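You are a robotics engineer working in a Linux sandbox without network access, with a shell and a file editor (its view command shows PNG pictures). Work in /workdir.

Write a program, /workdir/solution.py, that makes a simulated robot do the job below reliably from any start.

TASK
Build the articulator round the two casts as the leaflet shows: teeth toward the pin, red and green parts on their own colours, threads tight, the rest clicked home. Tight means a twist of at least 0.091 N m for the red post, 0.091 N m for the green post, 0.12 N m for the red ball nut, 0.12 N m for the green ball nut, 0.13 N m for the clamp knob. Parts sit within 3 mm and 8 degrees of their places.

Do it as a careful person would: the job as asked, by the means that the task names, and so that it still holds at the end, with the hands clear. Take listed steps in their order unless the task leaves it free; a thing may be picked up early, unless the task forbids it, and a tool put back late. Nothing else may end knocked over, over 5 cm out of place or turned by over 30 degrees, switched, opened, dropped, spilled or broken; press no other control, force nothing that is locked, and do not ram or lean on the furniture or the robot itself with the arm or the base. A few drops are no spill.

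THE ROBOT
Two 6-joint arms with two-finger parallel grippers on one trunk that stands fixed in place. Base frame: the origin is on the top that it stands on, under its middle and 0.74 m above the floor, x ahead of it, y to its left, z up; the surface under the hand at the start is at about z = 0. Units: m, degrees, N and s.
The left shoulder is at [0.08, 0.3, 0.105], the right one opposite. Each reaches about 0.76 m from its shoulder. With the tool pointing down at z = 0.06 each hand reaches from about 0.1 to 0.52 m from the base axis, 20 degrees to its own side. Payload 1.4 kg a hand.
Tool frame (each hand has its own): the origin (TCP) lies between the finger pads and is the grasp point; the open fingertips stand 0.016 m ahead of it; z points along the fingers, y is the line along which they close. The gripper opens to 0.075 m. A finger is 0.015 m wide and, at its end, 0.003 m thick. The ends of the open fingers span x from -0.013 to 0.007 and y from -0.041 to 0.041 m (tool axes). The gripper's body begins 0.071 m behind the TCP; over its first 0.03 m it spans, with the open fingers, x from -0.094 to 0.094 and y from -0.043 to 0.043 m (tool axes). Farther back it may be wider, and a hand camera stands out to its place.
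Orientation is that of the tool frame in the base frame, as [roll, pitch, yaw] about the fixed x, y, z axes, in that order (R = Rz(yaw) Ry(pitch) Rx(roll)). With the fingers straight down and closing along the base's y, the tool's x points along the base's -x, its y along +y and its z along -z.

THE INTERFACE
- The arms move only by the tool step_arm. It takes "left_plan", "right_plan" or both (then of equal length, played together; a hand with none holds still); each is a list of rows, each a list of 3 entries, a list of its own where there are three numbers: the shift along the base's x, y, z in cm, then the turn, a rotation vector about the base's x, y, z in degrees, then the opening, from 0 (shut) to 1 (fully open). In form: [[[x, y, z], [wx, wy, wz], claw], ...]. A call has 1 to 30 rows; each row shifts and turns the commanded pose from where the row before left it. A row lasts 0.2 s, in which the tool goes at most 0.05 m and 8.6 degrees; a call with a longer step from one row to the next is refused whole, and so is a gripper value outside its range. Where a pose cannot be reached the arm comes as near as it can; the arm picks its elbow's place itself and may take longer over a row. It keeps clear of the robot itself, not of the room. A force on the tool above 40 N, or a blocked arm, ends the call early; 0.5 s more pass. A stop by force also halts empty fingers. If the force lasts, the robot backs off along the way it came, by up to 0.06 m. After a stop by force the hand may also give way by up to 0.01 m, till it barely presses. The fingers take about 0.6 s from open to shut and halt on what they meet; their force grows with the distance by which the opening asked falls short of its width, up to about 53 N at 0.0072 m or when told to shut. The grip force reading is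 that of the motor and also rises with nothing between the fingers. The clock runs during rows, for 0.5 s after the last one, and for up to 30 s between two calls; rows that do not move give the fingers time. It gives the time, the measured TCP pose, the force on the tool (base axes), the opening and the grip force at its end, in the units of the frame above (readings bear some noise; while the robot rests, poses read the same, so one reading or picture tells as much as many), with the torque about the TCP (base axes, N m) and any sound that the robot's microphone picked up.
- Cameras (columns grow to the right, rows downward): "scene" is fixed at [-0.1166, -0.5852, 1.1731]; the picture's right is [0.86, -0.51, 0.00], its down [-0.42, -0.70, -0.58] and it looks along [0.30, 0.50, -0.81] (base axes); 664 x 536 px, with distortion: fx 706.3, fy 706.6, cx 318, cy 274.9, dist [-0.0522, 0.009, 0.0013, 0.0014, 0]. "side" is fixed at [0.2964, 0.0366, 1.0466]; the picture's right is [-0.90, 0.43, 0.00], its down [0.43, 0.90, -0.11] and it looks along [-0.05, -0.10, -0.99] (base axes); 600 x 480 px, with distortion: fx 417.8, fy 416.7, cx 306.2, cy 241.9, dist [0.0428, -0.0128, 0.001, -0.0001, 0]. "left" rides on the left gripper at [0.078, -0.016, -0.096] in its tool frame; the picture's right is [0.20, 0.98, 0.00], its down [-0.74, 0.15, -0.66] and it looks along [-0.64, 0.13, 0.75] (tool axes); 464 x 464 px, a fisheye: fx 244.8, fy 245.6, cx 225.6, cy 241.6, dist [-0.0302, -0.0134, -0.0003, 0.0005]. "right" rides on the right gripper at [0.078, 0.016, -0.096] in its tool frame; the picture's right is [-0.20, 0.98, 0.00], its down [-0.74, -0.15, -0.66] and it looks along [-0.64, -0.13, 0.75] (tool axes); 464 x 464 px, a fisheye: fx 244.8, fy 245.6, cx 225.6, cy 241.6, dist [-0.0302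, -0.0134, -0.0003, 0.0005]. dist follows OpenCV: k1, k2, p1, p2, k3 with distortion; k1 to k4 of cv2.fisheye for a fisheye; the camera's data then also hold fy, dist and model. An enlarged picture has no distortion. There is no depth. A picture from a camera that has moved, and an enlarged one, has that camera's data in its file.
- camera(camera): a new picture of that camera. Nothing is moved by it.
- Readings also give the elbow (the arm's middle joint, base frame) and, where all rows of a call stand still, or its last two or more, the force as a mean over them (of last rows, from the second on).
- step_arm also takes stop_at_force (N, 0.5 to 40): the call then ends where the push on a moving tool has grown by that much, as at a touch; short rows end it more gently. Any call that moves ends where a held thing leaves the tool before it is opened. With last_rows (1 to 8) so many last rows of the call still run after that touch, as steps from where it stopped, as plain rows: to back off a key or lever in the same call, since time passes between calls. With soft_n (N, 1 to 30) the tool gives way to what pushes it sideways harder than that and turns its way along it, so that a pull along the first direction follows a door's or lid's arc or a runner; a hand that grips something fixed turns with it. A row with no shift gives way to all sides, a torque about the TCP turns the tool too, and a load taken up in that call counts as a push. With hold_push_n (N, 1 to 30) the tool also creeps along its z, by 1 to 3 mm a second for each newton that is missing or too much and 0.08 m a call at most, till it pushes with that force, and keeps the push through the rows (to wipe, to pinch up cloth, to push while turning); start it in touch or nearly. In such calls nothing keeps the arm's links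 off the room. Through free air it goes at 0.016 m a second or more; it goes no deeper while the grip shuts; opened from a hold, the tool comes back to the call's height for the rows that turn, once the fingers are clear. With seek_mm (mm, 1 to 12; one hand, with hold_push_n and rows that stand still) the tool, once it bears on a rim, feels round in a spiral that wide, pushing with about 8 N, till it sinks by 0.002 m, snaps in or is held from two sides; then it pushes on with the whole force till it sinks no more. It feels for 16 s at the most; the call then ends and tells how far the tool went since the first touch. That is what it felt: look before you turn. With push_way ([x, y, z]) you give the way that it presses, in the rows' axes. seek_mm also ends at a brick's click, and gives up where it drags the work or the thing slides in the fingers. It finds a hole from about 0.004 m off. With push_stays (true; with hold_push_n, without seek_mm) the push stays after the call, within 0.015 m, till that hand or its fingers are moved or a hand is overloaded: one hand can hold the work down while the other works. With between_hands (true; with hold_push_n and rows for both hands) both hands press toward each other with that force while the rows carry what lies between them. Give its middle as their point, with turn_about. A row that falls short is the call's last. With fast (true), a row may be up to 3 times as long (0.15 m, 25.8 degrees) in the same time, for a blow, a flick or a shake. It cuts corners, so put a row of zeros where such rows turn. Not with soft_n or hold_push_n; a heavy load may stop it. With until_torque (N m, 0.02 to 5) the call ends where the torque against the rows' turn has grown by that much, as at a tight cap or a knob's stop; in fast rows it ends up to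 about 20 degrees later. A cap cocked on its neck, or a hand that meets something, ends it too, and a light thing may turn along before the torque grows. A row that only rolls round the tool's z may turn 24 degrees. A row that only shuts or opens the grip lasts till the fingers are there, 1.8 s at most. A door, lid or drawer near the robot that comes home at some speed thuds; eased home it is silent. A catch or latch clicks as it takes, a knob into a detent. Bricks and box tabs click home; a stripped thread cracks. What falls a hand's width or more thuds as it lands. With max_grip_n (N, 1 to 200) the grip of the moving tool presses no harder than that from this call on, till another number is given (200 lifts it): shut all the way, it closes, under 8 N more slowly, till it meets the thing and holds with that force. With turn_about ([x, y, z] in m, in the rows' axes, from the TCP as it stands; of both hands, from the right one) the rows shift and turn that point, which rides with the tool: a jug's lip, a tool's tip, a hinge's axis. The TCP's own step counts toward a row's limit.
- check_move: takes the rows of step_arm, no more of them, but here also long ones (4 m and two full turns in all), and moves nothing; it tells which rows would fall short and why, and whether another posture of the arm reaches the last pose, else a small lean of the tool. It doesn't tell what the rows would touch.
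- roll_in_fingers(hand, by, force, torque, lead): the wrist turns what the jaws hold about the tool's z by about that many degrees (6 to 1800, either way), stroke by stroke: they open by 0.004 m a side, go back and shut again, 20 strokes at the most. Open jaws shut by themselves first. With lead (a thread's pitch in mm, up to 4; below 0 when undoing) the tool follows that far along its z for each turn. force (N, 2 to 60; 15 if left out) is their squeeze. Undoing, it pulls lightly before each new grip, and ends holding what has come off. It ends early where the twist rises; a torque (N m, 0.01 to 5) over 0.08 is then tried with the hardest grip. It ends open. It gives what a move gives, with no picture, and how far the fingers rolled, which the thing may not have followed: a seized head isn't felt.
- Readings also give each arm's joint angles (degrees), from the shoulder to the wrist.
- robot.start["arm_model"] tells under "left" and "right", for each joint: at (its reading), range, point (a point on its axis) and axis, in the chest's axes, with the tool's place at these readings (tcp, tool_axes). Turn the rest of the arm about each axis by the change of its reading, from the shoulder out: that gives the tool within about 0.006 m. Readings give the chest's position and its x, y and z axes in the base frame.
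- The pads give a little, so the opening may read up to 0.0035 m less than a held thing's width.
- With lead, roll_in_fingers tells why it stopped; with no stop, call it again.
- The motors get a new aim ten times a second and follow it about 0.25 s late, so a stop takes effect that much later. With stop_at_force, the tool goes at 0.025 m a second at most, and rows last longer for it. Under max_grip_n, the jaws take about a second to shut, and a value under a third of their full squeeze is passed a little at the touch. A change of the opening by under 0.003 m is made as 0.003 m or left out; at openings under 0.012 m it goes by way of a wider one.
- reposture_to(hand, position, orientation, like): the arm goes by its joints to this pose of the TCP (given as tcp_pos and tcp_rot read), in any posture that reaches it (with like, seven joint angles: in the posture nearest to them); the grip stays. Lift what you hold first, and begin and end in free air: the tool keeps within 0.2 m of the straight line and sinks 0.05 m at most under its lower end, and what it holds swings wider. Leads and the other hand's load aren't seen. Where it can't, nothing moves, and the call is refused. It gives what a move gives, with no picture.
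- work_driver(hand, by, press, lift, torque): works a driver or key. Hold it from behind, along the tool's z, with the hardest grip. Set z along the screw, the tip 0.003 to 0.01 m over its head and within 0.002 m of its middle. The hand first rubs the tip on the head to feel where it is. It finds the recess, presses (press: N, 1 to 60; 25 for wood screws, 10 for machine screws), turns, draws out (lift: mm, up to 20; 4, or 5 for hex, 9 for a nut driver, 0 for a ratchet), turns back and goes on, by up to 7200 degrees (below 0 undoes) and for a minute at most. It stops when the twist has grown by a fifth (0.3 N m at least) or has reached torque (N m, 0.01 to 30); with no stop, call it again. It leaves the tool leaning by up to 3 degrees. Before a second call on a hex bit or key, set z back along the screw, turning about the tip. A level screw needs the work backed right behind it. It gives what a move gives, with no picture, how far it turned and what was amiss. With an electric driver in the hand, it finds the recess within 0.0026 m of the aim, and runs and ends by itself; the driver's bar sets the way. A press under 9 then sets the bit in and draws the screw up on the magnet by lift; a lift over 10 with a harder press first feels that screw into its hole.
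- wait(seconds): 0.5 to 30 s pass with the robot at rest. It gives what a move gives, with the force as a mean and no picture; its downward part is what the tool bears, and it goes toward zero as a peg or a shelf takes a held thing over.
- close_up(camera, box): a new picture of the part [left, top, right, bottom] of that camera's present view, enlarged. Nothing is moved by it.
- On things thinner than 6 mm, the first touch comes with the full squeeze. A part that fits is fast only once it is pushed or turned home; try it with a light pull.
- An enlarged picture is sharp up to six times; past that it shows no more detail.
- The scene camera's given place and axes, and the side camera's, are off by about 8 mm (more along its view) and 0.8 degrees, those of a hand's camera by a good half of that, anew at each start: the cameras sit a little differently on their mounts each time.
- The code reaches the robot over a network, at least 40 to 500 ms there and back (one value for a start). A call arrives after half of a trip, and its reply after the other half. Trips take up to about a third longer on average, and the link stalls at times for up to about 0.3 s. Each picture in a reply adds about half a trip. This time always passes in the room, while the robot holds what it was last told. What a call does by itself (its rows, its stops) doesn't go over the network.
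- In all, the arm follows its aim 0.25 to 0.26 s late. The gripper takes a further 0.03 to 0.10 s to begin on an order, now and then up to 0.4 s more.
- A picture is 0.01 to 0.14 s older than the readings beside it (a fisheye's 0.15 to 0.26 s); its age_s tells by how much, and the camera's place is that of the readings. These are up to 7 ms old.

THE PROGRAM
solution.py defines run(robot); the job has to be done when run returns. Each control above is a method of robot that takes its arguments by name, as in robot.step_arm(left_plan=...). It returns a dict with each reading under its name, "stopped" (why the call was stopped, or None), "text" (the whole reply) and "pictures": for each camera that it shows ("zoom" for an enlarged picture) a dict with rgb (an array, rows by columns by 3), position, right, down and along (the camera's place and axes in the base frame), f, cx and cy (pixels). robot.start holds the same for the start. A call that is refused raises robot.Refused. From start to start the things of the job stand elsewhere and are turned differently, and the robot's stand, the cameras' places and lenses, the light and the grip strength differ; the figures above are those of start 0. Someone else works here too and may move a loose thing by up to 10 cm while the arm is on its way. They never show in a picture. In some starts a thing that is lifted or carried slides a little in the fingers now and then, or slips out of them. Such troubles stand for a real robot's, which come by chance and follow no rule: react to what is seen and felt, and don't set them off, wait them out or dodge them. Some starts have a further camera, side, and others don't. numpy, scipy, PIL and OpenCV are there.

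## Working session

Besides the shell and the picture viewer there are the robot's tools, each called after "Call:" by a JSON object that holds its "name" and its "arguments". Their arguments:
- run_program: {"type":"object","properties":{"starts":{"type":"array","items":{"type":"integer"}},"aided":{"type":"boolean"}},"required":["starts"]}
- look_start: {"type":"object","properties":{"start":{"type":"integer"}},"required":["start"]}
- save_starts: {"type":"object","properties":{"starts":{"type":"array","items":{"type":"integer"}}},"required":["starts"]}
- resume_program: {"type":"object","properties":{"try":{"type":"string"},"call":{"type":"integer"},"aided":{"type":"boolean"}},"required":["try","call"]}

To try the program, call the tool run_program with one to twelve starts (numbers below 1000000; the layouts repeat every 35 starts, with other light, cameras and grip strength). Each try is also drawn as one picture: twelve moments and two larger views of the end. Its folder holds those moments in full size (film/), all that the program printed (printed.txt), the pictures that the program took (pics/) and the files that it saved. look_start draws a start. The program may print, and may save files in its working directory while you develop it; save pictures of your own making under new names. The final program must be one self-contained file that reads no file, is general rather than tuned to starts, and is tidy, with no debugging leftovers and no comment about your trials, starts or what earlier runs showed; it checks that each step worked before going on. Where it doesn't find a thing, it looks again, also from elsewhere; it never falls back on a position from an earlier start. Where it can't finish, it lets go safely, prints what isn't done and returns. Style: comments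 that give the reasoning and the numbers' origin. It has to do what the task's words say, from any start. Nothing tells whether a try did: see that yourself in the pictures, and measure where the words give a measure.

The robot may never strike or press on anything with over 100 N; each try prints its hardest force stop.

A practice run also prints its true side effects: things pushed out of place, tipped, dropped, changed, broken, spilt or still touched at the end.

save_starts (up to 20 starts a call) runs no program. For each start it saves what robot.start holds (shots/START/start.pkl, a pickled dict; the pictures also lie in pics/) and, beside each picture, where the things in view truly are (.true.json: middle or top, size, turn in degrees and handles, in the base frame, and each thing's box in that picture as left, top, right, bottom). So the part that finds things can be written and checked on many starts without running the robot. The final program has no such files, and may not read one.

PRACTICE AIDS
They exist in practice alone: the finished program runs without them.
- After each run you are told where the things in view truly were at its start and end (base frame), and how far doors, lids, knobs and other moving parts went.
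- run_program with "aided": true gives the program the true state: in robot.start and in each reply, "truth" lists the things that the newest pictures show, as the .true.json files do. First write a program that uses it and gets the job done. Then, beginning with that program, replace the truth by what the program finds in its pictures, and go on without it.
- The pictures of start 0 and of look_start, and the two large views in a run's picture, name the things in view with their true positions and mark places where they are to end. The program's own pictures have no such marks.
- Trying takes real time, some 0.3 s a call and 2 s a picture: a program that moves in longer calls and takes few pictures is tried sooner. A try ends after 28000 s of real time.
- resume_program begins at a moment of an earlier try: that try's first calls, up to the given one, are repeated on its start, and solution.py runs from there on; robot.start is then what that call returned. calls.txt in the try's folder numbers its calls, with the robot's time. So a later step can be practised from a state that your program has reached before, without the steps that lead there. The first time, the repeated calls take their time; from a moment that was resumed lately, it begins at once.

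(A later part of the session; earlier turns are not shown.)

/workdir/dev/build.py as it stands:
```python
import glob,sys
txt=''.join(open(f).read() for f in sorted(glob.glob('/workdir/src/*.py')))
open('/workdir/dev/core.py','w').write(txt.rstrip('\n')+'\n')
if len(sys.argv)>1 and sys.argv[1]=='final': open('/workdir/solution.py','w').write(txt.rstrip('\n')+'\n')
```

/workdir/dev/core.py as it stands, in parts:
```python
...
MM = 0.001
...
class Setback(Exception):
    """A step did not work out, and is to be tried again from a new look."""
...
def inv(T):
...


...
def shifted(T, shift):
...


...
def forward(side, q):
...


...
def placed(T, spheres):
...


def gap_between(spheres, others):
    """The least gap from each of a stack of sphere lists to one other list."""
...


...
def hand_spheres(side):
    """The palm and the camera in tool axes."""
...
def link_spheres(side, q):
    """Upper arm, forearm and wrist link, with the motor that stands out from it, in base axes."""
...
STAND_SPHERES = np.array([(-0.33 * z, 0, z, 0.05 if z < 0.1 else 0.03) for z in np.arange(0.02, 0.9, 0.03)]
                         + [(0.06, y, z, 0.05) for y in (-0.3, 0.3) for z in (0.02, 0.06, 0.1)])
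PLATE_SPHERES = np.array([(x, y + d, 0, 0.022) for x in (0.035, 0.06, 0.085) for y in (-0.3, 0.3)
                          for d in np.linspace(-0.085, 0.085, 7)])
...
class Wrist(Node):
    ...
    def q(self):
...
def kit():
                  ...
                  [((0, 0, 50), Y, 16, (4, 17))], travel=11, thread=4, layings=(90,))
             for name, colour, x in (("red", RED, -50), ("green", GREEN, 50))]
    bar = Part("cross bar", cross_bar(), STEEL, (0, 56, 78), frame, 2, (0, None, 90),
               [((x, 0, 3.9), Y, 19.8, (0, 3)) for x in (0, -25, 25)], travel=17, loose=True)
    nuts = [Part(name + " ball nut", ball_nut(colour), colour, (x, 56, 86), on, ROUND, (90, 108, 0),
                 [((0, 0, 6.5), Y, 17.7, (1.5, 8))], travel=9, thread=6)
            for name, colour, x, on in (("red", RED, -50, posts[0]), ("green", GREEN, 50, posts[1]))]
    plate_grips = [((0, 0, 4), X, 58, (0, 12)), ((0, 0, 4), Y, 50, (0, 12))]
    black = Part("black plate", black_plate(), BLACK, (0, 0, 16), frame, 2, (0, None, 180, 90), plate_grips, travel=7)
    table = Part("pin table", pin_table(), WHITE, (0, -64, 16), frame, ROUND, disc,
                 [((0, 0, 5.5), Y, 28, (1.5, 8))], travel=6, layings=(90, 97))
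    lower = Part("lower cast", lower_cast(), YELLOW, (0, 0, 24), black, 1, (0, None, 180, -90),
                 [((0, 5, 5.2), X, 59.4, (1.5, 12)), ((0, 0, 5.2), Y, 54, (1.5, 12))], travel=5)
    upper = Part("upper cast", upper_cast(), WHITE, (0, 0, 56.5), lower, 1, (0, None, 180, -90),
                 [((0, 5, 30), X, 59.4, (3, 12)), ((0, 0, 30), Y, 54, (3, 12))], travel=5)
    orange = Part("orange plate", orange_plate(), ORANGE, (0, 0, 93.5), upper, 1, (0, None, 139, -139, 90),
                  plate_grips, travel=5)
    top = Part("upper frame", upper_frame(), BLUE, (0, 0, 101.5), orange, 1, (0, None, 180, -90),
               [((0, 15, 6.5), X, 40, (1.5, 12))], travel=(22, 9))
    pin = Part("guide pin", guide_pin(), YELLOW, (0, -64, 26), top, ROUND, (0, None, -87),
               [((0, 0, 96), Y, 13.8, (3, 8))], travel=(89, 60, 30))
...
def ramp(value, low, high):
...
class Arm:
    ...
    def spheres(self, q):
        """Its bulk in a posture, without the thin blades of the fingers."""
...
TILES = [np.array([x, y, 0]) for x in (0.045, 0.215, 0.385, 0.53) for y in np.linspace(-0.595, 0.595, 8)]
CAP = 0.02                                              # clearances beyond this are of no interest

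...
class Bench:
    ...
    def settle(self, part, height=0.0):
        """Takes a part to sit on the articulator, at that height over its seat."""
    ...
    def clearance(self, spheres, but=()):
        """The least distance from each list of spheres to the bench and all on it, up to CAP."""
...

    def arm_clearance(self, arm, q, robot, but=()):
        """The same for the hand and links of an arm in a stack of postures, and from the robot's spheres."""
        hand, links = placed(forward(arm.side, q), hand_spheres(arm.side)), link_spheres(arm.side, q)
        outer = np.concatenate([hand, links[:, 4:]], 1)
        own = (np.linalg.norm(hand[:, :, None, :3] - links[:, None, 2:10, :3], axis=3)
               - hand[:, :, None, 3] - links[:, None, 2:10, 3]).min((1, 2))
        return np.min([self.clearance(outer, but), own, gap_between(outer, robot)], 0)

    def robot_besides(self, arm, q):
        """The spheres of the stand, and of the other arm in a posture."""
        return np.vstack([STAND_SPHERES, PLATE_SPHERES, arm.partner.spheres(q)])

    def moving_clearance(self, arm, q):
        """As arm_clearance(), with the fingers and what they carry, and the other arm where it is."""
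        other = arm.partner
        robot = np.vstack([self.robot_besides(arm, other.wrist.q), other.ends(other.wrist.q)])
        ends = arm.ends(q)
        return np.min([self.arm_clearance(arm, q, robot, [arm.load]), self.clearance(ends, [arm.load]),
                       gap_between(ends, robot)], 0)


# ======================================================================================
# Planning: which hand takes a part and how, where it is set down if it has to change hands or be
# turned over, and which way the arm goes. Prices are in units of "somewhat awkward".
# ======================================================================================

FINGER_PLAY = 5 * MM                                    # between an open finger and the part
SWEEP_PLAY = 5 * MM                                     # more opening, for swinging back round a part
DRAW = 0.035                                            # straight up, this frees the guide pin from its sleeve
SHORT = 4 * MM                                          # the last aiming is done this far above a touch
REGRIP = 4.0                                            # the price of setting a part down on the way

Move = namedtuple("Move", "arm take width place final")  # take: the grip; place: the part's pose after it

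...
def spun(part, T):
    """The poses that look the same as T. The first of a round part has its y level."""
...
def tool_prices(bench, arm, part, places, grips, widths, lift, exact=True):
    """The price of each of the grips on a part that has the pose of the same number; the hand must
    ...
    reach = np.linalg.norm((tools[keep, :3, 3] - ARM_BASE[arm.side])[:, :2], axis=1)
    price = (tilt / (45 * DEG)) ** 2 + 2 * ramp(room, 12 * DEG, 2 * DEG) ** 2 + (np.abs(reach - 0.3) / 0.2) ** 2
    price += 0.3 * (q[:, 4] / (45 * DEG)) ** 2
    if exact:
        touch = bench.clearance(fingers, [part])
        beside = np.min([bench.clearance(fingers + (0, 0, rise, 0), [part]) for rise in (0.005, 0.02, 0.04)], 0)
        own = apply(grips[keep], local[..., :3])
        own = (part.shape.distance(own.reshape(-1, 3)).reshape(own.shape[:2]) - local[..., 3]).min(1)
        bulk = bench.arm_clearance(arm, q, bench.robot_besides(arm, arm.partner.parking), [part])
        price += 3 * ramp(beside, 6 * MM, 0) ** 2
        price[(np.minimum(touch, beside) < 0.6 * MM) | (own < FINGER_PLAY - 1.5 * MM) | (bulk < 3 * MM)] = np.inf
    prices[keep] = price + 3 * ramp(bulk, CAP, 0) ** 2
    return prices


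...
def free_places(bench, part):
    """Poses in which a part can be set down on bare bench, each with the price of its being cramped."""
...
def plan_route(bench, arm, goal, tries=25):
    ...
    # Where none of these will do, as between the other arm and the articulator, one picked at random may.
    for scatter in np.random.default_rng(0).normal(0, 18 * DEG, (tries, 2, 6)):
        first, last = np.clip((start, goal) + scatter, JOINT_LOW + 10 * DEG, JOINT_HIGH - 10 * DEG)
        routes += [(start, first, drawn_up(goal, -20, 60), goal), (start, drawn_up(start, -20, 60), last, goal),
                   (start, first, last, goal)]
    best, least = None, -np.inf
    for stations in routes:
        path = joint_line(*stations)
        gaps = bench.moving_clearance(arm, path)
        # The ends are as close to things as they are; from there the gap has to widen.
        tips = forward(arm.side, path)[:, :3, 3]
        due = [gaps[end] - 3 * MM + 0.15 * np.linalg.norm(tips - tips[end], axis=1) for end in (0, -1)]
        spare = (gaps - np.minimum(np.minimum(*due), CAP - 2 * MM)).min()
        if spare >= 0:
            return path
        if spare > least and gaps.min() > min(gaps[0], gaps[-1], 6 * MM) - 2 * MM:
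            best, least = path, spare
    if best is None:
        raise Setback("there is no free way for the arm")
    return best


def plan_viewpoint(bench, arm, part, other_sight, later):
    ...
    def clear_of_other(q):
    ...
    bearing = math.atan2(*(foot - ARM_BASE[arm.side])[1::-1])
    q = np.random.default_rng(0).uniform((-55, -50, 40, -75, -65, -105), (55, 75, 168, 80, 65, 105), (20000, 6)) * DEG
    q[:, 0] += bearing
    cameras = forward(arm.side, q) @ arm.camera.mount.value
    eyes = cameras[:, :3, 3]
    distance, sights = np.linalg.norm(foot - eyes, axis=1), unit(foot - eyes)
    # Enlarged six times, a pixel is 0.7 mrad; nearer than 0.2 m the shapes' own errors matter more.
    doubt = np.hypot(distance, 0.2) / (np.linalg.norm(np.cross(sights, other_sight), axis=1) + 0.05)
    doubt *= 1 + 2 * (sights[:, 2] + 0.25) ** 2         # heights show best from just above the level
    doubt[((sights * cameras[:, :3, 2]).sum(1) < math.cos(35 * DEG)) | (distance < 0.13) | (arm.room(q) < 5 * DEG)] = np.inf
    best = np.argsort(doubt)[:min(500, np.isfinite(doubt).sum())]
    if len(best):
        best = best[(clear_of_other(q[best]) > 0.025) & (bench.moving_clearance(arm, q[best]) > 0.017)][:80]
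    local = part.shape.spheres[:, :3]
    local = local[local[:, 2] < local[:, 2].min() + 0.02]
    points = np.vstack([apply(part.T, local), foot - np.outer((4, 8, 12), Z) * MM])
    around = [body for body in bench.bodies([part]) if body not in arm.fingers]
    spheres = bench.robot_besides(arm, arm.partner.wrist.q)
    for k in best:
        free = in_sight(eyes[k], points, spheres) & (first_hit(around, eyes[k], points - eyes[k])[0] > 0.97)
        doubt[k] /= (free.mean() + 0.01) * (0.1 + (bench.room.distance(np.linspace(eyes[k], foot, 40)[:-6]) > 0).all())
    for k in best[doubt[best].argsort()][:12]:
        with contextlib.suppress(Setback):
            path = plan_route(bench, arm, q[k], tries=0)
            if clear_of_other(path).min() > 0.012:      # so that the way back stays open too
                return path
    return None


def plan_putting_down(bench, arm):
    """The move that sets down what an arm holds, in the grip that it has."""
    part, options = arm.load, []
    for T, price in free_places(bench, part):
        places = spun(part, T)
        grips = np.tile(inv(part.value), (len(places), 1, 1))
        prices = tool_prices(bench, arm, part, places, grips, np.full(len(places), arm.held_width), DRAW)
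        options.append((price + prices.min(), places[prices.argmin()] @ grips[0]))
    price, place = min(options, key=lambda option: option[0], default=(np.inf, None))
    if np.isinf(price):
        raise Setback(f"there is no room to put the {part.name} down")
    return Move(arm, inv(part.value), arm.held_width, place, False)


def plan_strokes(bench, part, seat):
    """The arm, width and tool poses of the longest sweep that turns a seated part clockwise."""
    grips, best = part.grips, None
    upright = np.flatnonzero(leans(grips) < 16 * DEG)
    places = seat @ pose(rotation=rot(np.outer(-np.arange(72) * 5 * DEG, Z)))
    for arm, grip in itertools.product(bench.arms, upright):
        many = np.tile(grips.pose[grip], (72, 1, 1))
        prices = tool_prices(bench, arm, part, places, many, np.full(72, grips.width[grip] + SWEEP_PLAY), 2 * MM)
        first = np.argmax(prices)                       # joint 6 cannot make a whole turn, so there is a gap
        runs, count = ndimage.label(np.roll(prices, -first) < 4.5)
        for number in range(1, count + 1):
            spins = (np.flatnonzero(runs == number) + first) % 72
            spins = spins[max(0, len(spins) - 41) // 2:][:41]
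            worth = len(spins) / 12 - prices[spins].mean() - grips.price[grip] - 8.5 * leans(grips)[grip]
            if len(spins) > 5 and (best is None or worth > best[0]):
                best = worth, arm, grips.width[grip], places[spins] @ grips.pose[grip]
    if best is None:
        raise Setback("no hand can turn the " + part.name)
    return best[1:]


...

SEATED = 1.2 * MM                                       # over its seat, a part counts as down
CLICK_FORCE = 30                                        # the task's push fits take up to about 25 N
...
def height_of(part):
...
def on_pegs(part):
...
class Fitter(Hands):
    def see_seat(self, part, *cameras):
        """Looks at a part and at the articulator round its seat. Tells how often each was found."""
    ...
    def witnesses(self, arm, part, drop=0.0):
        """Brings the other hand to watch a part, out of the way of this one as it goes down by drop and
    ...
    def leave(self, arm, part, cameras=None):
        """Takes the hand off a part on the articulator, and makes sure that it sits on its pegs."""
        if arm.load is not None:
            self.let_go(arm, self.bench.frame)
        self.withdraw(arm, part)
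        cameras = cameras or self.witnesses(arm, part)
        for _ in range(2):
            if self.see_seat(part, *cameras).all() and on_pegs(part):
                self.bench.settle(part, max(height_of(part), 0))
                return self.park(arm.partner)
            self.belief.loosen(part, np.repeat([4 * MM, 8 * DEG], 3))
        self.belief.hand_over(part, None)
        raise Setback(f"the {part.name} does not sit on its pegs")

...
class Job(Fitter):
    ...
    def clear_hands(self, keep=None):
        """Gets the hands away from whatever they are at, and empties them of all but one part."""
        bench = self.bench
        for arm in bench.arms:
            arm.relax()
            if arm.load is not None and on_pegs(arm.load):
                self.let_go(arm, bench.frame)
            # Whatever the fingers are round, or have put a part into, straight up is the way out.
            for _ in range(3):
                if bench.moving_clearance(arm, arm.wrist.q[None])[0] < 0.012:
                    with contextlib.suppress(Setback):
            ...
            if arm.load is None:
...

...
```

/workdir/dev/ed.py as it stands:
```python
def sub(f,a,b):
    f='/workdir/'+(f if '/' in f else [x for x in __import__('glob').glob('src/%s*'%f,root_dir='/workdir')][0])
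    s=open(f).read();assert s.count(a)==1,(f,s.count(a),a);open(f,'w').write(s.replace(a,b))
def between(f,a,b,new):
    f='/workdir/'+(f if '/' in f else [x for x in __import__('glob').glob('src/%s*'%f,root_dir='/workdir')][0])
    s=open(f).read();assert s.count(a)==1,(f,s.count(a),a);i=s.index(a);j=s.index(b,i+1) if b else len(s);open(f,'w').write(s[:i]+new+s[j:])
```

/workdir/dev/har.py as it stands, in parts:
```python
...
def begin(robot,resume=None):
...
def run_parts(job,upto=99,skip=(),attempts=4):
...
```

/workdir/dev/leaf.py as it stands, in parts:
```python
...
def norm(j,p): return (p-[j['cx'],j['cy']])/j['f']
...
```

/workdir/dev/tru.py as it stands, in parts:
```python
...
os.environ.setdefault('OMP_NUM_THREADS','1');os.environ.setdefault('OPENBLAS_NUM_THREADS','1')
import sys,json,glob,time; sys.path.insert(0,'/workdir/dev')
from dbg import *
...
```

```bash
cd /workdir; cat > tmp/e1.py <<'EOF'
import sys;sys.path.insert(0,'/workdir/dev')
from ed import *
sub('38','plate_grips, travel=7)','plate_grips,\n                 travel=7, loose=True)')
sub('38','''((0, 0, 5.2), Y, 54, (1.5, 12))], travel=5)''','''((0, 0, 5.2), Y, 54, (1.5, 12))], travel=5, loose=True)''')
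sub('74','SEATED = 1.2 * MM  ','SEATED = 2.2 * MM  ')
sub('74','''            if self.see_seat(part, *cameras).all() and on_pegs(part):
                self.bench.settle(part, max(height_of(part), 0))
''','''            if part.clicked or self.see_seat(part, *cameras).all() and on_pegs(part):
                self.bench.settle(part, 0.0 if part.clicked else max(height_of(part), 0))
''')
sub('74','''        cameras = cameras or self.witnesses(arm, part)
''','''        if not (cameras or part.clicked):               # a click is proof enough
            cameras = self.witnesses(arm, part)
''')
# clearances
between('64','    def arm_clearance(',None,'''    def robot_besides(self, arm, q):
        """The spheres of the stand, and of the other arm in a posture."""
        return np.vstack([STAND_SPHERES, PLATE_SPHERES, arm.partner.spheres(q)])

    def arm_clearances(self, arm, q, ends, robot, but):
        """For a stack of postures and the spheres of the fingers in them: how far the hand and the links
        are from all things, how far from the robot, and how far the fingers are from the robot."""
        hand, links = placed(forward(arm.side, q), hand_spheres(arm.side)), link_spheres(arm.side, q)
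        outer = np.concatenate([hand, links[:, 4:]], 1)

        def from_own(spheres, first, last):
            return (np.linalg.norm(spheres[:, :, None, :3] - links[:, None, first:last, :3], axis=3)
                    - spheres[:, :, None, 3] - links[:, None, first:last, 3]).min((1, 2))
        return (self.clearance(outer, but), np.minimum(from_own(hand, 2, 10), gap_between(outer, robot)),
                np.minimum(from_own(ends[:, ::3], 0, 7), gap_between(ends, robot)))

    def moving_clearances(self, arm, q):
        """For a stack of postures: how far an arm and its load are from all things, and how far from
        where the robot would stop them for its own sake."""
        other, ends = arm.partner, arm.ends(q)
        robot = np.vstack([self.robot_besides(arm, other.wrist.q), other.ends(other.wrist.q)])
        things, own, fingers = self.arm_clearances(arm, q, ends, robot, [arm.load])
        return np.array([np.min([things, own, fingers, self.clearance(ends, [arm.load])], 0),
                         np.minimum(fingers - SHYNESS, CAP)])
''')
sub('64','CAP = 0.02 ','SHYNESS = 0.02                                          # the robot keeps its fingers this much farther from itself\nCAP = 0.02 ')
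sub('66','''        bulk = bench.arm_clearance(arm, q, bench.robot_besides(arm, arm.partner.parking), [part])
        price += 3 * ramp(beside, 6 * MM, 0) ** 2
''','''        *bulk, shy = bench.arm_clearances(arm, q, fingers, bench.robot_besides(arm, arm.partner.parking), [part])
        bulk = np.min([*bulk, shy], 0)
        price += 3 * ramp(beside, 6 * MM, 0) ** 2 + 6 * ramp(shy - SHYNESS, CAP, -SHYNESS)
''')
between('66','        gaps = bench.moving_clearance(arm, path)','    if best is None:\n        raise Setback("there is no free','''        gaps = bench.moving_clearances(arm, path)
        # The ends are as close to things as they are; from there the gap has to widen.
        tips = forward(arm.side, path)[:, :3, 3]
        due = [gaps[:, [end]] - 3 * MM + 0.15 * np.linalg.norm(tips - tips[end], axis=1) for end in (0, -1)]
        spare = (gaps - np.minimum(np.minimum(*due), CAP - 2 * MM)).min()
        if spare >= 0:
            return path
        if spare > least and gaps[0].min() > min(gaps[0, 0], gaps[0, -1], 6 * MM) - 2 * MM:
            best, least = path, spare
''')
sub('66','''(clear_of_other(q[best]) > 0.025) & (bench.moving_clearance(arm, q[best]) > 0.017)][:80]''','''(clear_of_other(q[best]) > 0.045) & (bench.moving_clearances(arm, q[best]).min(0) > 0.017)][:80]''')
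sub('66','if clear_of_other(path).min() > 0.012: ','if clear_of_other(path).min() > 0.025: ')
sub('66','(sights[:, 2] + 0.25) ** 2         # heights show best from just above the level','(sights[:, 2] + 0.35) ** 2         # heights show best from 20 degrees over the level')
sub('80','bench.moving_clearance(arm, arm.wrist.q[None])[0] < 0.012','bench.moving_clearances(arm, arm.wrist.q[None])[0, 0] < 0.012')
between('66','def plan_putting_down','def plan_strokes','''def plan_putting_down(bench, arm):
    """The move that sets down what an arm holds, in the grip that it has. If the part has slid, the
    fingertips may stand out below it, and it has to drop by that much."""
    part, free = arm.load, free_places(bench, arm.load)
    for drop, exact in ((2 * MM, True), (8 * MM, True), (8 * MM, False), (20 * MM, False)):
        options = []
        for T, price in free:
            places = shifted(spun(part, T), Z * drop)
            grips = np.tile(inv(part.value), (len(places), 1, 1))
            prices = tool_prices(bench, arm, part, places, grips, np.full(len(places), arm.held_width + 4 * MM), DRAW, exact)
            options.append((price + prices.min(), places[prices.argmin()] @ grips[0]))
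        price, place = min(options, key=lambda option: option[0], default=(np.inf, None))
        if np.isfinite(price):
            return Move(arm, inv(part.value), arm.held_width, place, False)
    raise Setback(f"there is no room to put the {part.name} down")


''')
EOF
python3 tmp/e1.py && python3 dev/build.py && grep -n "arm_clearance\|moving_clearance" dev/core.py | cut -c1-160; cat dev/tru.py dev/ck.py; sed -n 1,40p dev/p1.py
```

```text
1825:    def arm_clearances(self, arm, q, ends, robot, but):
1837:    def moving_clearances(self, arm, q):
1842:        things, own, fingers = self.arm_clearances(arm, q, ends, robot, [arm.load])
1900:        *bulk, shy = bench.arm_clearances(arm, q, fingers, bench.robot_besides(arm, arm.partner.parking), [part])
2027:        gaps = bench.moving_clearances(arm, path)
2060:        best = best[(clear_of_other(q[best]) > 0.045) & (bench.moving_clearances(arm, q[best]).min(0) > 0.017)][:80]
2616:                if bench.moving_clearances(arm, arm.wrist.q[None])[0, 0] < 0.012:
import os
os.environ.setdefault('OMP_NUM_THREADS','1');os.environ.setdefault('OPENBLAS_NUM_THREADS','1')
import sys,json,glob,time; sys.path.insert(0,'/workdir/dev')
from dbg import *
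NAME={'lower articulator frame':'lower frame','black mounting plate':'black plate','yellow lower cast':'lower cast','blue upper cast':'upper cast','orange mounting plate':'orange plate','upper articulator frame':'upper frame'}
def tname(t): return NAME.get(t['name'],t['name'])
def shot_truth(s):
    th={}
    for f in glob.glob(f'/workdir/shots/{s}/pics/*.true.json'):
        for t in json.load(open(f))['things']: th[(t['name'],tuple(t['centre']))]=t
    return list(th.values())
def tpose(t,part,lean_yaw=None):
    sh=part.shape;tl=t['tilt']
    up=leaning(tl) if tl>3 else Z
    T=part.resting(up,[t['yaw']*DEG+(0 if lean_yaw is None else lean_yaw)])[0]
    T[:2,3]+=t['centre'][:2];T[2,3]+=max(0,t['foot_top_z'][0]);return T
from har import *
np.set_printoptions(precision=2,suppress=True,linewidth=190)
def load(path):
    job,_,_=pickle.loads(zlib.decompress(open('/workdir/runs/'+path+'.pkl','rb').read()));patch(job);return job
# offline planner check on true layouts
from tru import *
class Fake:
    def __init__(s,st): s.start=st
def make(s):
    st=pickle.load(open(f'/workdir/shots/{s}/start.pkl','rb'));B=Bench(Fake(st));th=shot_truth(s)
    for t in th:
        c=[p for p in B.parts if p.name==tname(t) and p.score==0]
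        if c: c[0].value=tpose(t,c[0]);c[0].score=1;B.belief.add(c[0],[1e-3]*6)
    P={p.name:p for p in B.parts}
    if P['red post'].score and P['green post'].score:
        g=(P['guide pin'] if P['guide pin'].score else P['green post']).T[:3,3]-P['red post'].T[:3,3];B.rack.value=pose([*P['red post'].T[:2,3],0],rot(Z*math.atan2(g[1],g[0])));B.rack.score=1
    B.room.heights[:]=0;x=B.room.LOW[0]+B.room.CELL*np.arange(B.room.shape[0]);B.room.heights[(x>.49)|(x<.12)]=.1
    for a in B.arms: B.belief.move_arm(a.wrist,a.parking)
    B.frame.home=True
    return B
def desc(m,part):
    T=part.T@m.take
    return '%s%s t%.0f>%.0f'%(m.arm.side[0].upper(),'' if m.final else '*',angle_between(T[:3,2],-Z)/DEG,angle_between(m.place[:3,2],-Z)/DEG)
if __name__=='__main__':
  for s in map(int,sys.argv[1:]):
    B=make(s);o=[];t0=time.time()
    for p in B.parts[1:]:
        w=[]
        for k in range(4 if p.score else 0):
            m=plan_move(B,p,seat_of(p))
            if m is None: w.append('NONE');break
            w.append(desc(m,p))
            if m.final: break
            p.value=m.place@inv(m.take)
        p.score=1;B.settle(p,0)
        if p.thread:
            try: a,_,T=plan_strokes(B,p,seat_of(p));w.append('%s%d/%.0f'%(a.side[0],5*len(T)-5,angle_between(T[0,:3,2],-Z)/DEG))
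            except Setback: w.append('NOSTROKE')
        o.append(p.name.replace('ball ','')+' '+','.join(w))
    print(s,'%.0fs'%(time.time()-t0),' | '.join(o),flush=True)
```

```bash
cd /workdir/dev; (timeout 300 python3 p1.py 0 3 8 &  timeout 300 python3 p1.py 11 20 22; wait); cat > /workdir/solution.py <<'EOF'
import sys; sys.path.insert(0,'/workdir/dev')
import os
from har import *
def run(robot):
    s=int(os.getcwd().split('start')[-1])
    run_parts(begin(robot), 99, skip=(1,2,3,4,5) if s in (20,22,8) else (), attempts=4)
EOF
```

```text
11 15s red post R t0>0,r200/0 | green post R t0>0,r200/0 | cross bar R t15>15 | red nut R* t0>0,R t45>45,r200/8 | green nut R t30>60,r200/0 | black plate L t7>8 | pin table L t24>8 | lower cast L t7>8 | upper cast R t0>0 | orange plate R t0>0 | upper frame L t15>15 | guide pin R t22>23 | clamp knob R t8>7,r200/0 | support pin  | joint cap R t15>15 | joint cap R t8>7
0 17s red post L t7>7,l200/0 | green post L t8>7,l200/0 | cross bar L t0>0 | red nut L* t0>0,L t45>45,l200/0 | green nut R* t0>0,L t45>45,l200/0 | black plate R t30>30 | pin table L t0>0 | lower cast L* t0>0,R t8>7 | upper cast L t0>0 | orange plate L t0>0 | upper frame L t15>15 | guide pin R t30>30 | clamp knob L t0>0,l200/0 | support pin  | joint cap R* t21>23,L t0>0 | joint cap L t7>7
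3 12s red post R t0>0,r200/0 | green post R t0>0,r200/0 | cross bar R t0>0 | red nut R* t10>8,R t45>45,r200/0 | green nut R t30>60,r200/0 | black plate R t30>30 | pin table R t0>0 | lower cast R* t0>0,R t30>30 | upper cast R t0>0 | orange plate R t7>7 | upper frame R* t0>0,R t15>15 | guide pin R t23>23 | clamp knob R t13>45,r200/0 | support pin  | joint cap R t15>15 | joint cap R t0>0
20 17s red post R t0>0,l200/0 | green post R t0>0,r200/0 | cross bar R t7>7 | red nut R t45>45,l200/0 | green nut R t45>45,r200/0 | black plate R t8>7 | pin table R t0>0 | lower cast L* t0>0,R t0>0 | upper cast R t0>0 | orange plate R t0>0 | upper frame L t15>15 | guide pin R t23>23 | clamp knob R t15>15,r200/0 | support pin  | joint cap R t8>7 | joint cap R t0>0
8 14s red post L t7>8,l200/0 | green post L t7>7,l200/0 | cross bar L t0>0 | red nut R t45>45,l200/0 | green nut R t45>45,l200/0 | black plate R t8>7 | pin table L t0>0 | lower cast L t30>30 | upper cast L t7>7 | orange plate L t0>0 | upper frame L t15>15 | guide pin R t30>30 | clamp knob L t7>7,l200/0 | support pin  | joint cap R* t0>0,L t0>0 | joint cap L t0>0
22 12s red post L t7>7,l200/0 | green post L t7>7,l200/0 | cross bar L t23>23 | red nut L* t8>8,L t45>45,l200/0 | green nut NONE,l200/0 | black plate L* t7>7,L t30>30 | pin table R t8>30 | lower cast L* t15>15,L t30>30 | upper cast R t15>15 | orange plate L t0>0 | upper frame L t15>15 | guide pin R t30>30 | clamp knob L t0>0,l200/0 | support pin  | joint cap L t0>0 | joint cap L t8>7
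```

Call:
{"name": "run_program", "arguments": {"starts": [20,22,8,0,3,11,13], "aided": true}}

```text
start 20: the program ran to its end; ended at 420 s after 404 calls; force stops 0; side effects: ar lower is still touched; picture: runs/030_start20/film.png
truly, at the start (base frame, m): lower articulator frame middle [0.218, -0.023, 0.014], turned -98.0 degrees; black mounting plate middle [0.148, 0.153, 0.007], turned 148.0 degrees; yellow lower cast middle [-0.014, 0.152, 0.017], turned -15.0 degrees; blue upper cast middle [0.24, -0.185, 0.021], turned 109.0 degrees; orange mounting plate middle [0.054, -0.137, 0.015], turned 156.0 degrees; cross bar middle [0.405, -0.06, 0.004], turned -12.0 degrees; upper articulator frame middle [0.337, 0.158, 0.01], turned -6.0 degrees; guide pin middle [0.364, -0.304, 0.061], turned -90.0 degrees; pin table middle [0.393, -0.031, 0.005], turned -119.0 degrees; red post middle [0.364, -0.136, 0.05], turned -90.0 degrees; green post middle [0.364, -0.178, 0.05], turned -90.0 degrees; red ball nut middle [0.459, -0.264, 0.009], turned 139.0 degrees; green ball nut middle [0.436, -0.171, 0.009], turned -177.0 degrees; clamp knob middle [0.151, -0.251, 0.007], turned 129.0 degrees; joint cap middle [0.238, -0.259, 0.006], turned 161.0 degrees; joint cap middle [0.406, -0.101, 0.006], turned 59.0 degrees
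truly, at the end (base frame, m): lower articulator frame middle [0.218, -0.023, 0.014], turned -98.0 degrees; black mounting plate middle [0.223, -0.023, 0.023], turned 82.0 degrees; yellow lower cast middle [0.073, 0.096, 0.065], turned -20.0 degrees; blue upper cast middle [0.24, -0.185, 0.021], turned 109.0 degrees; orange mounting plate middle [0.054, -0.137, 0.015], turned 156.0 degrees; cross bar middle [0.405, -0.06, 0.004], turned -12.0 degrees; upper articulator frame middle [0.337, 0.158, 0.01], turned -6.0 degrees; guide pin middle [0.364, -0.304, 0.061], turned -90.0 degrees; pin table middle [0.159, -0.014, 0.021], turned -111.0 degrees; red post middle [0.364, -0.136, 0.05], turned -90.0 degrees; green post middle [0.364, -0.178, 0.05], turned -90.0 degrees; red ball nut middle [0.459, -0.264, 0.009], turned 139.0 degrees; green ball nut middle [0.436, -0.171, 0.009], turned -177.0 degrees; clamp knob middle [0.151, -0.251, 0.007], turned 129.0 degrees; joint cap middle [0.238, -0.259, 0.006], turned 161.0 degrees; joint cap middle [0.406, -0.101, 0.006], turned 59.0 degrees
399 lower cast, attempt 1: the arm was stopped
405 lower cast, attempt 2: the arm was stopped
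411 lower cast, attempt 3: the arm was stopped
420 lower cast, attempt 4: the arm was stopped
FAIL lower cast core.Setback: the lower cast could not be fitted

start 22: the program ran to its end; ended at 2110 s after 1393 calls; force stops 0; side effects: none; picture: runs/030_start22/film.png
truly, at the start (base frame, m): lower articulator frame middle [0.309, 0.132, 0.014], turned -87.0 degrees; black mounting plate middle [0.206, 0.256, 0.007], turned -119.0 degrees; yellow lower cast middle [0.159, 0.403, 0.017], turned 111.0 degrees; blue upper cast middle [0.082, -0.081, 0.021], turned 62.0 degrees; orange mounting plate middle [0.255, -0.026, 0.015], turned -90.0 degrees; cross bar middle [0.488, -0.037, 0.004], turned 97.0 degrees; upper articulator frame middle [0.361, 0.318, 0.01], turned -93.0 degrees; guide pin middle [0.414, -0.154, 0.061], turned -90.0 degrees; pin table middle [0.444, -0.105, 0.01], turned -68.0 degrees; red post middle [0.414, 0.014, 0.05], turned -90.0 degrees; green post middle [0.414, -0.028, 0.05], turned -90.0 degrees; red ball nut middle [0.447, 0.051, 0.009], turned 174.0 degrees; green ball nut middle [0.491, -0.205, 0.009], turned 68.0 degrees; clamp knob middle [0.134, 0.104, 0.007], turned -139.0 degrees; joint cap middle [0.288, -0.094, 0.006], turned -160.0 degrees; joint cap middle [0.467, 0.153, 0.006], turned -98.0 degrees
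truly, at the end (base frame, m): lower articulator frame middle [0.309, 0.132, 0.014], turned -87.0 degrees; black mounting plate middle [0.313, 0.133, 0.023], turned 93.0 degrees; yellow lower cast middle [0.312, 0.133, 0.041], turned -86.0 degrees; blue upper cast middle [0.361, 0.137, 0.041], turned -85.0 degrees; orange mounting plate middle [0.397, 0.145, 0.056], turned -74.0 degrees; cross bar middle [0.488, -0.037, 0.004], turned 97.0 degrees; upper articulator frame middle [0.4, 0.145, 0.062], turned -74.0 degrees; guide pin middle [0.414, -0.154, 0.061], turned -90.0 degrees; pin table middle [0.25, 0.129, 0.022], turned -13.0 degrees; red post middle [0.414, 0.014, 0.05], turned -90.0 degrees; green post middle [0.414, -0.028, 0.05], turned -90.0 degrees; red ball nut middle [0.447, 0.051, 0.009], turned 174.0 degrees; green ball nut middle [0.491, -0.205, 0.009], turned 68.0 degrees; clamp knob middle [0.134, 0.104, 0.007], turned -139.0 degrees; joint cap middle [0.288, -0.094, 0.006], turned -160.0 degrees; joint cap middle [0.467, 0.153, 0.006], turned -98.0 degrees
361 pin table, attempt 1: the pin table is not home
595 upper cast, attempt 1: the upper cast does not sit on its pegs
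964 upper frame, attempt 1: the upper frame does not sit on its pegs
987 upper frame, attempt 2: the upper frame is not where it was
1582 upper frame, attempt 3: the upper frame is nowhere to be seen
2110 upper frame, attempt 4: the upper frame is nowhere to be seen
FAIL upper frame core.Setback: the upper frame could not be fitted

start 8: the program ran to its end; ended at 1872 s after 1128 calls; force stops 0; side effects: ar frame is still touched; picture: runs/030_start8/film.png
truly, at the start (base frame, m): lower articulator frame middle [0.281, 0.135, 0.014], turned -90.0 degrees; black mounting plate middle [0.079, 0.129, 0.007], turned -104.0 degrees; yellow lower cast middle [0.234, 0.336, 0.017], turned -5.0 degrees; blue upper cast middle [0.135, -0.136, 0.021], turned -22.0 degrees; orange mounting plate middle [0.219, 0.007, 0.015], turned -152.0 degrees; cross bar middle [0.452, 0.122, 0.004], turned -60.0 degrees; upper articulator frame middle [0.359, 0.298, 0.01], turned -178.0 degrees; guide pin middle [0.414, -0.154, 0.061], turned -90.0 degrees; pin table middle [0.471, 0.043, 0.005], turned -129.0 degrees; red post middle [0.414, 0.014, 0.05], turned -90.0 degrees; green post middle [0.414, -0.028, 0.05], turned -90.0 degrees; red ball nut middle [0.372, -0.112, 0.019], turned 123.0 degrees; green ball nut middle [0.311, -0.089, 0.009], turned 98.0 degrees; clamp knob middle [0.445, 0.15, 0.015], turned 23.0 degrees; joint cap middle [0.471, -0.149, 0.006], turned -100.0 degrees; joint cap middle [0.319, -0.017, 0.006], turned -55.0 degrees
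truly, at the end (base frame, m): lower articulator frame middle [0.281, 0.135, 0.014], turned -90.0 degrees; black mounting plate middle [0.286, 0.135, 0.023], turned 91.0 degrees; yellow lower cast middle [0.285, 0.135, 0.041], turned -89.0 degrees; blue upper cast middle [0.285, 0.135, 0.077], turned -88.0 degrees; orange mounting plate middle [0.285, 0.135, 0.108], turned -87.0 degrees; cross bar middle [0.452, 0.122, 0.004], turned -60.0 degrees; upper articulator frame middle [0.114, 0.019, 0.035], turned 36.0 degrees; guide pin middle [0.155, -0.028, 0.046], turned -41.0 degrees; pin table middle [0.222, 0.135, 0.021], turned 108.0 degrees; red post middle [0.414, 0.014, 0.05], turned -90.0 degrees; green post middle [0.414, -0.028, 0.05], turned -90.0 degrees; red ball nut middle [0.371, -0.113, 0.019], turned -145.0 degrees; green ball nut middle [0.311, -0.089, 0.009], turned 98.0 degrees; clamp knob middle [0.445, 0.15, 0.015], turned 23.0 degrees; joint cap middle [0.471, -0.149, 0.006], turned -100.0 degrees; joint cap middle [0.319, -0.017, 0.006], turned -55.0 degrees
177 black plate, attempt 1: the black plate is not where it was
462 upper cast, attempt 1: the arm was stopped
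945 guide pin, attempt 1: the guide pin does not sit on its pegs
994 guide pin, attempt 2: the articulator is not where it was
1009 guide pin, attempt 3: the guide pin has not stayed where it was put
1866 guide pin, attempt 4: the articulator is nowhere to be seen
FAIL guide pin core.Setback: the guide pin could not be fitted

start 0: the program ran to its end; ended at 3846 s after 2436 calls; force stops 0; side effects: none; picture: runs/030_start0/film.png
truly, at the start (base frame, m): lower articulator frame middle [0.3, 0.13, 0.014], turned -90.0 degrees; black mounting plate middle [0.155, 0.236, 0.007], turned 43.0 degrees; yellow lower cast middle [0.26, 0.365, 0.017], turned 82.0 degrees; blue upper cast middle [0.12, -0.125, 0.021], turned -12.0 degrees; orange mounting plate middle [0.259, -0.059, 0.015], turned 162.0 degrees; cross bar middle [0.45, 0.133, 0.004], turned -153.0 degrees; upper articulator frame middle [0.392, 0.321, 0.01], turned -89.0 degrees; guide pin middle [0.387, -0.166, 0.061], turned -88.0 degrees; pin table middle [0.461, 0.216, 0.005], turned 112.0 degrees; red post middle [0.381, 0.002, 0.05], turned -88.0 degrees; green post middle [0.382, -0.04, 0.05], turned -88.0 degrees; red ball nut middle [0.416, 0.155, 0.009], turned -72.0 degrees; green ball nut middle [0.452, -0.232, 0.009], turned -77.0 degrees; clamp knob middle [0.266, 0.02, 0.007], turned 85.0 degrees; joint cap middle [0.311, -0.153, 0.011], turned -154.0 degrees; joint cap middle [0.155, 0.01, 0.006], turned 154.0 degrees
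truly, at the end (base frame, m): lower articulator frame middle [0.292, 0.143, 0.014], turned -107.0 degrees; black mounting plate middle [0.297, 0.142, 0.023], turned -106.0 degrees; yellow lower cast middle [0.297, 0.143, 0.041], turned -106.0 degrees; blue upper cast middle [0.297, 0.143, 0.077], turned -106.0 degrees; orange mounting plate middle [0.297, 0.142, 0.108], turned -106.0 degrees; cross bar middle [0.351, 0.126, 0.082], turned 74.0 degrees; upper articulator frame middle [0.295, 0.142, 0.111], turned -106.0 degrees; guide pin middle [0.236, 0.16, 0.077], turned -47.0 degrees; pin table middle [0.236, 0.16, 0.021], turned -47.0 degrees; red post middle [0.365, 0.174, 0.056], turned 135.0 degrees; green post middle [0.336, 0.078, 0.056], turned -86.0 degrees; red ball nut middle [0.365, 0.174, 0.098], turned 146.0 degrees; green ball nut middle [0.336, 0.078, 0.098], turned 169.0 degrees; clamp knob middle [0.297, 0.142, 0.123], turned 66.0 degrees; joint cap middle [0.337, 0.078, 0.119], turned 44.0 degrees; joint cap middle [0.365, 0.174, 0.119], turned -69.0 degrees
979 red ball nut, attempt 1: the arm was stopped
997 red ball nut, attempt 2: the arm was stopped
1830 green ball nut, attempt 1: the fingers have missed the green ball nut
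2244 lower cast, attempt 1: the lower cast is not in the fingers
2380 upper cast, attempt 1: the arm was stopped
2520 upper cast, attempt 2: the upper cast does not sit on its pegs

start 3: the program ran to its end; ended at 1345 s after 751 calls; force stops 0; side effects: ar post red is still touched; picture: runs/030_start3/film.png
truly, at the start (base frame, m): lower articulator frame middle [0.3, -0.27, 0.014], turned -90.0 degrees; black mounting plate middle [0.29, -0.057, 0.007], turned -69.0 degrees; yellow lower cast middle [0.066, -0.127, 0.017], turned -172.0 degrees; blue upper cast middle [0.281, -0.447, 0.021], turned 52.0 degrees; orange mounting plate middle [0.146, -0.409, 0.015], turned 168.0 degrees; cross bar middle [0.482, -0.296, 0.004], turned 67.0 degrees; upper articulator frame middle [0.426, -0.123, 0.01], turned 96.0 degrees; guide pin middle [0.414, -0.554, 0.061], turned -90.0 degrees; pin table middle [0.059, -0.468, 0.005], turned -50.0 degrees; red post middle [0.414, -0.386, 0.05], turned -90.0 degrees; green post middle [0.414, -0.428, 0.05], turned -90.0 degrees; red ball nut middle [0.454, -0.281, 0.008], turned 171.0 degrees; green ball nut middle [0.404, -0.333, 0.009], turned -159.0 degrees; clamp knob middle [0.453, -0.318, 0.01], turned 66.0 degrees; joint cap middle [0.473, -0.608, 0.006], turned 54.0 degrees; joint cap middle [0.49, -0.436, 0.006], turned 45.0 degrees
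truly, at the end (base frame, m): lower articulator frame middle [0.365, 0.503, 0.165], turned -92.0 degrees; black mounting plate middle [0.29, -0.056, 0.007], turned -69.0 degrees; yellow lower cast middle [0.06, -0.13, 0.017], turned -170.0 degrees; blue upper cast middle [0.281, -0.447, 0.021], turned 52.0 degrees; orange mounting plate middle [0.146, -0.409, 0.015], turned 168.0 degrees; cross bar middle [0.483, -0.296, 0.004], turned 67.0 degrees; upper articulator frame middle [0.403, -0.098, 0.01], turned 71.0 degrees; guide pin middle [0.414, -0.554, 0.061], turned -90.0 degrees; pin table middle [0.059, -0.468, 0.005], turned -50.0 degrees; red post middle [0.381, 0.5, 0.253], turned -88.0 degrees; green post middle [0.414, -0.428, 0.05], turned -90.0 degrees; red ball nut middle [0.479, -0.154, 0.009], turned 94.0 degrees; green ball nut middle [0.431, -0.327, 0.009], turned 112.0 degrees; clamp knob middle [0.455, -0.316, 0.011], turned 68.0 degrees; joint cap middle [0.473, -0.608, 0.006], turned 54.0 degrees; joint cap middle [0.49, -0.436, 0.006], turned 45.0 degrees
499 red post, attempt 1: the red post does not sit on its pegs
550 red post, attempt 2: the articulator is not where it was
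662 red post, attempt 3: the articulator is not where it was
1344 red post, attempt 4: the articulator is nowhere to be seen
FAIL red post core.Setback: the red post could not be fitted

start 11: the program ran to its end; ended at 2325 s after 1403 calls; force stops 0; side effects: none; picture: runs/030_start11/film.png
truly, at the start (base frame, m): lower articulator frame middle [0.31, -0.08, 0.014], turned -84.0 degrees; black mounting plate middle [0.212, 0.137, 0.007], turned 6.0 degrees; yellow lower cast middle [0.088, 0.136, 0.017], turned 16.0 degrees; blue upper cast middle [0.285, -0.221, 0.021], turned -173.0 degrees; orange mounting plate middle [0.207, -0.242, 0.015], turned -82.0 degrees; cross bar middle [0.459, -0.012, 0.004], turned -46.0 degrees; upper articulator frame middle [0.402, 0.2, 0.01], turned -1.0 degrees; guide pin middle [0.414, -0.354, 0.061], turned -90.0 degrees; pin table middle [0.456, 0.013, 0.01], turned 14.0 degrees; red post middle [0.414, -0.186, 0.05], turned -90.0 degrees; green post middle [0.414, -0.228, 0.05], turned -90.0 degrees; red ball nut middle [0.466, -0.251, 0.009], turned 94.0 degrees; green ball nut middle [0.322, -0.327, 0.009], turned -40.0 degrees; clamp knob middle [0.313, 0.076, 0.007], turned -84.0 degrees; joint cap middle [0.569, -0.361, 0.006], turned -178.0 degrees; joint cap middle [0.488, -0.158, 0.006], turned 12.0 degrees
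truly, at the end (base frame, m): lower articulator frame middle [0.31, -0.079, 0.014], turned -84.0 degrees; black mounting plate middle [0.315, -0.079, 0.023], turned -84.0 degrees; yellow lower cast middle [0.315, -0.079, 0.041], turned -85.0 degrees; blue upper cast middle [0.244, 0.039, 0.021], turned 174.0 degrees; orange mounting plate middle [0.207, -0.242, 0.015], turned -82.0 degrees; cross bar middle [0.371, -0.073, 0.082], turned 96.0 degrees; upper articulator frame middle [0.402, 0.2, 0.01], turned -1.0 degrees; guide pin middle [0.414, -0.354, 0.061], turned -90.0 degrees; pin table middle [0.251, -0.086, 0.021], turned 178.0 degrees; red post middle [0.365, -0.023, 0.056], turned -70.0 degrees; green post middle [0.376, -0.123, 0.056], turned -69.0 degrees; red ball nut middle [0.365, -0.023, 0.098], turned 134.0 degrees; green ball nut middle [0.376, -0.123, 0.098], turned -86.0 degrees; clamp knob middle [0.313, 0.118, 0.007], turned -74.0 degrees; joint cap middle [0.569, -0.361, 0.006], turned -178.0 degrees; joint cap middle [0.488, -0.158, 0.006], turned 12.0 degrees
1845 pin table, attempt 1: the pin table is not where it was
2116 upper cast, attempt 1: the upper cast does not sit on its pegs
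2158 upper cast, attempt 2: the upper cast is not in the fingers
2318 upper cast, attempt 3: no hand can take the upper cast
2325 upper cast, attempt 4: no hand can take the upper cast
FAIL upper cast core.Setback: the upper cast could not be fitted

start 13: the program ran to its end; ended at 1205 s after 795 calls; force stops 1, the hardest at 40 N; side effects: none; picture: runs/030_start13/film.png
truly, at the start (base frame, m): lower articulator frame middle [0.33, 0.238, 0.014], turned -93.0 degrees; black mounting plate middle [0.09, 0.497, 0.007], turned 142.0 degrees; yellow lower cast middle [0.177, 0.389, 0.017], turned 60.0 degrees; blue upper cast middle [0.183, 0.091, 0.021], turned 101.0 degrees; orange mounting plate middle [0.286, 0.107, 0.015], turned -118.0 degrees; cross bar middle [0.461, 0.271, 0.004], turned -113.0 degrees; upper articulator frame middle [0.391, 0.413, 0.01], turned -89.0 degrees; guide pin middle [0.414, -0.054, 0.061], turned -90.0 degrees; pin table middle [0.161, -0.021, 0.005], turned 69.0 degrees; red post middle [0.414, 0.114, 0.05], turned -90.0 degrees; green post middle [0.414, 0.072, 0.05], turned -90.0 degrees; red ball nut middle [0.202, 0.194, 0.009], turned 178.0 degrees; green ball nut middle [0.495, 0.214, 0.009], turned 149.0 degrees; clamp knob middle [0.449, 0.293, 0.01], turned 115.0 degrees; joint cap middle [0.474, 0.019, 0.006], turned -101.0 degrees; joint cap middle [0.297, 0.036, 0.006], turned -24.0 degrees
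truly, at the end (base frame, m): lower articulator frame middle [0.331, 0.238, 0.014], turned -94.0 degrees; black mounting plate middle [0.09, 0.497, 0.007], turned 142.0 degrees; yellow lower cast middle [0.177, 0.389, 0.017], turned 60.0 degrees; blue upper cast middle [0.183, 0.091, 0.021], turned 101.0 degrees; orange mounting plate middle [0.286, 0.107, 0.015], turned -118.0 degrees; cross bar middle [0.391, 0.235, 0.082], turned 86.0 degrees; upper articulator frame middle [0.391, 0.413, 0.01], turned -89.0 degrees; guide pin middle [0.414, -0.054, 0.061], turned -90.0 degrees; pin table middle [0.161, -0.021, 0.005], turned 69.0 degrees; red post middle [0.395, 0.284, 0.056], turned -65.0 degrees; green post middle [0.388, 0.185, 0.056], turned -76.0 degrees; red ball nut middle [0.395, 0.284, 0.098], turned 62.0 degrees; green ball nut middle [0.495, 0.214, 0.009], turned 149.0 degrees; clamp knob middle [0.457, 0.289, 0.007], turned 122.0 degrees; joint cap middle [0.474, 0.019, 0.006], turned -101.0 degrees; joint cap middle [0.297, 0.036, 0.006], turned -24.0 degrees
829 red ball nut, attempt 1: the arm was stopped
1195 green ball nut, attempt 1: no hand can take the green ball nut
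1202 green ball nut, attempt 2: no hand can take the green ball nut
1203 green ball nut, attempt 3: no hand can take the green ball nut
1205 green ball nut, attempt 4: no hand can take the green ball nut
FAIL green ball nut core.Setback: the green ball nut could not be fitted
```

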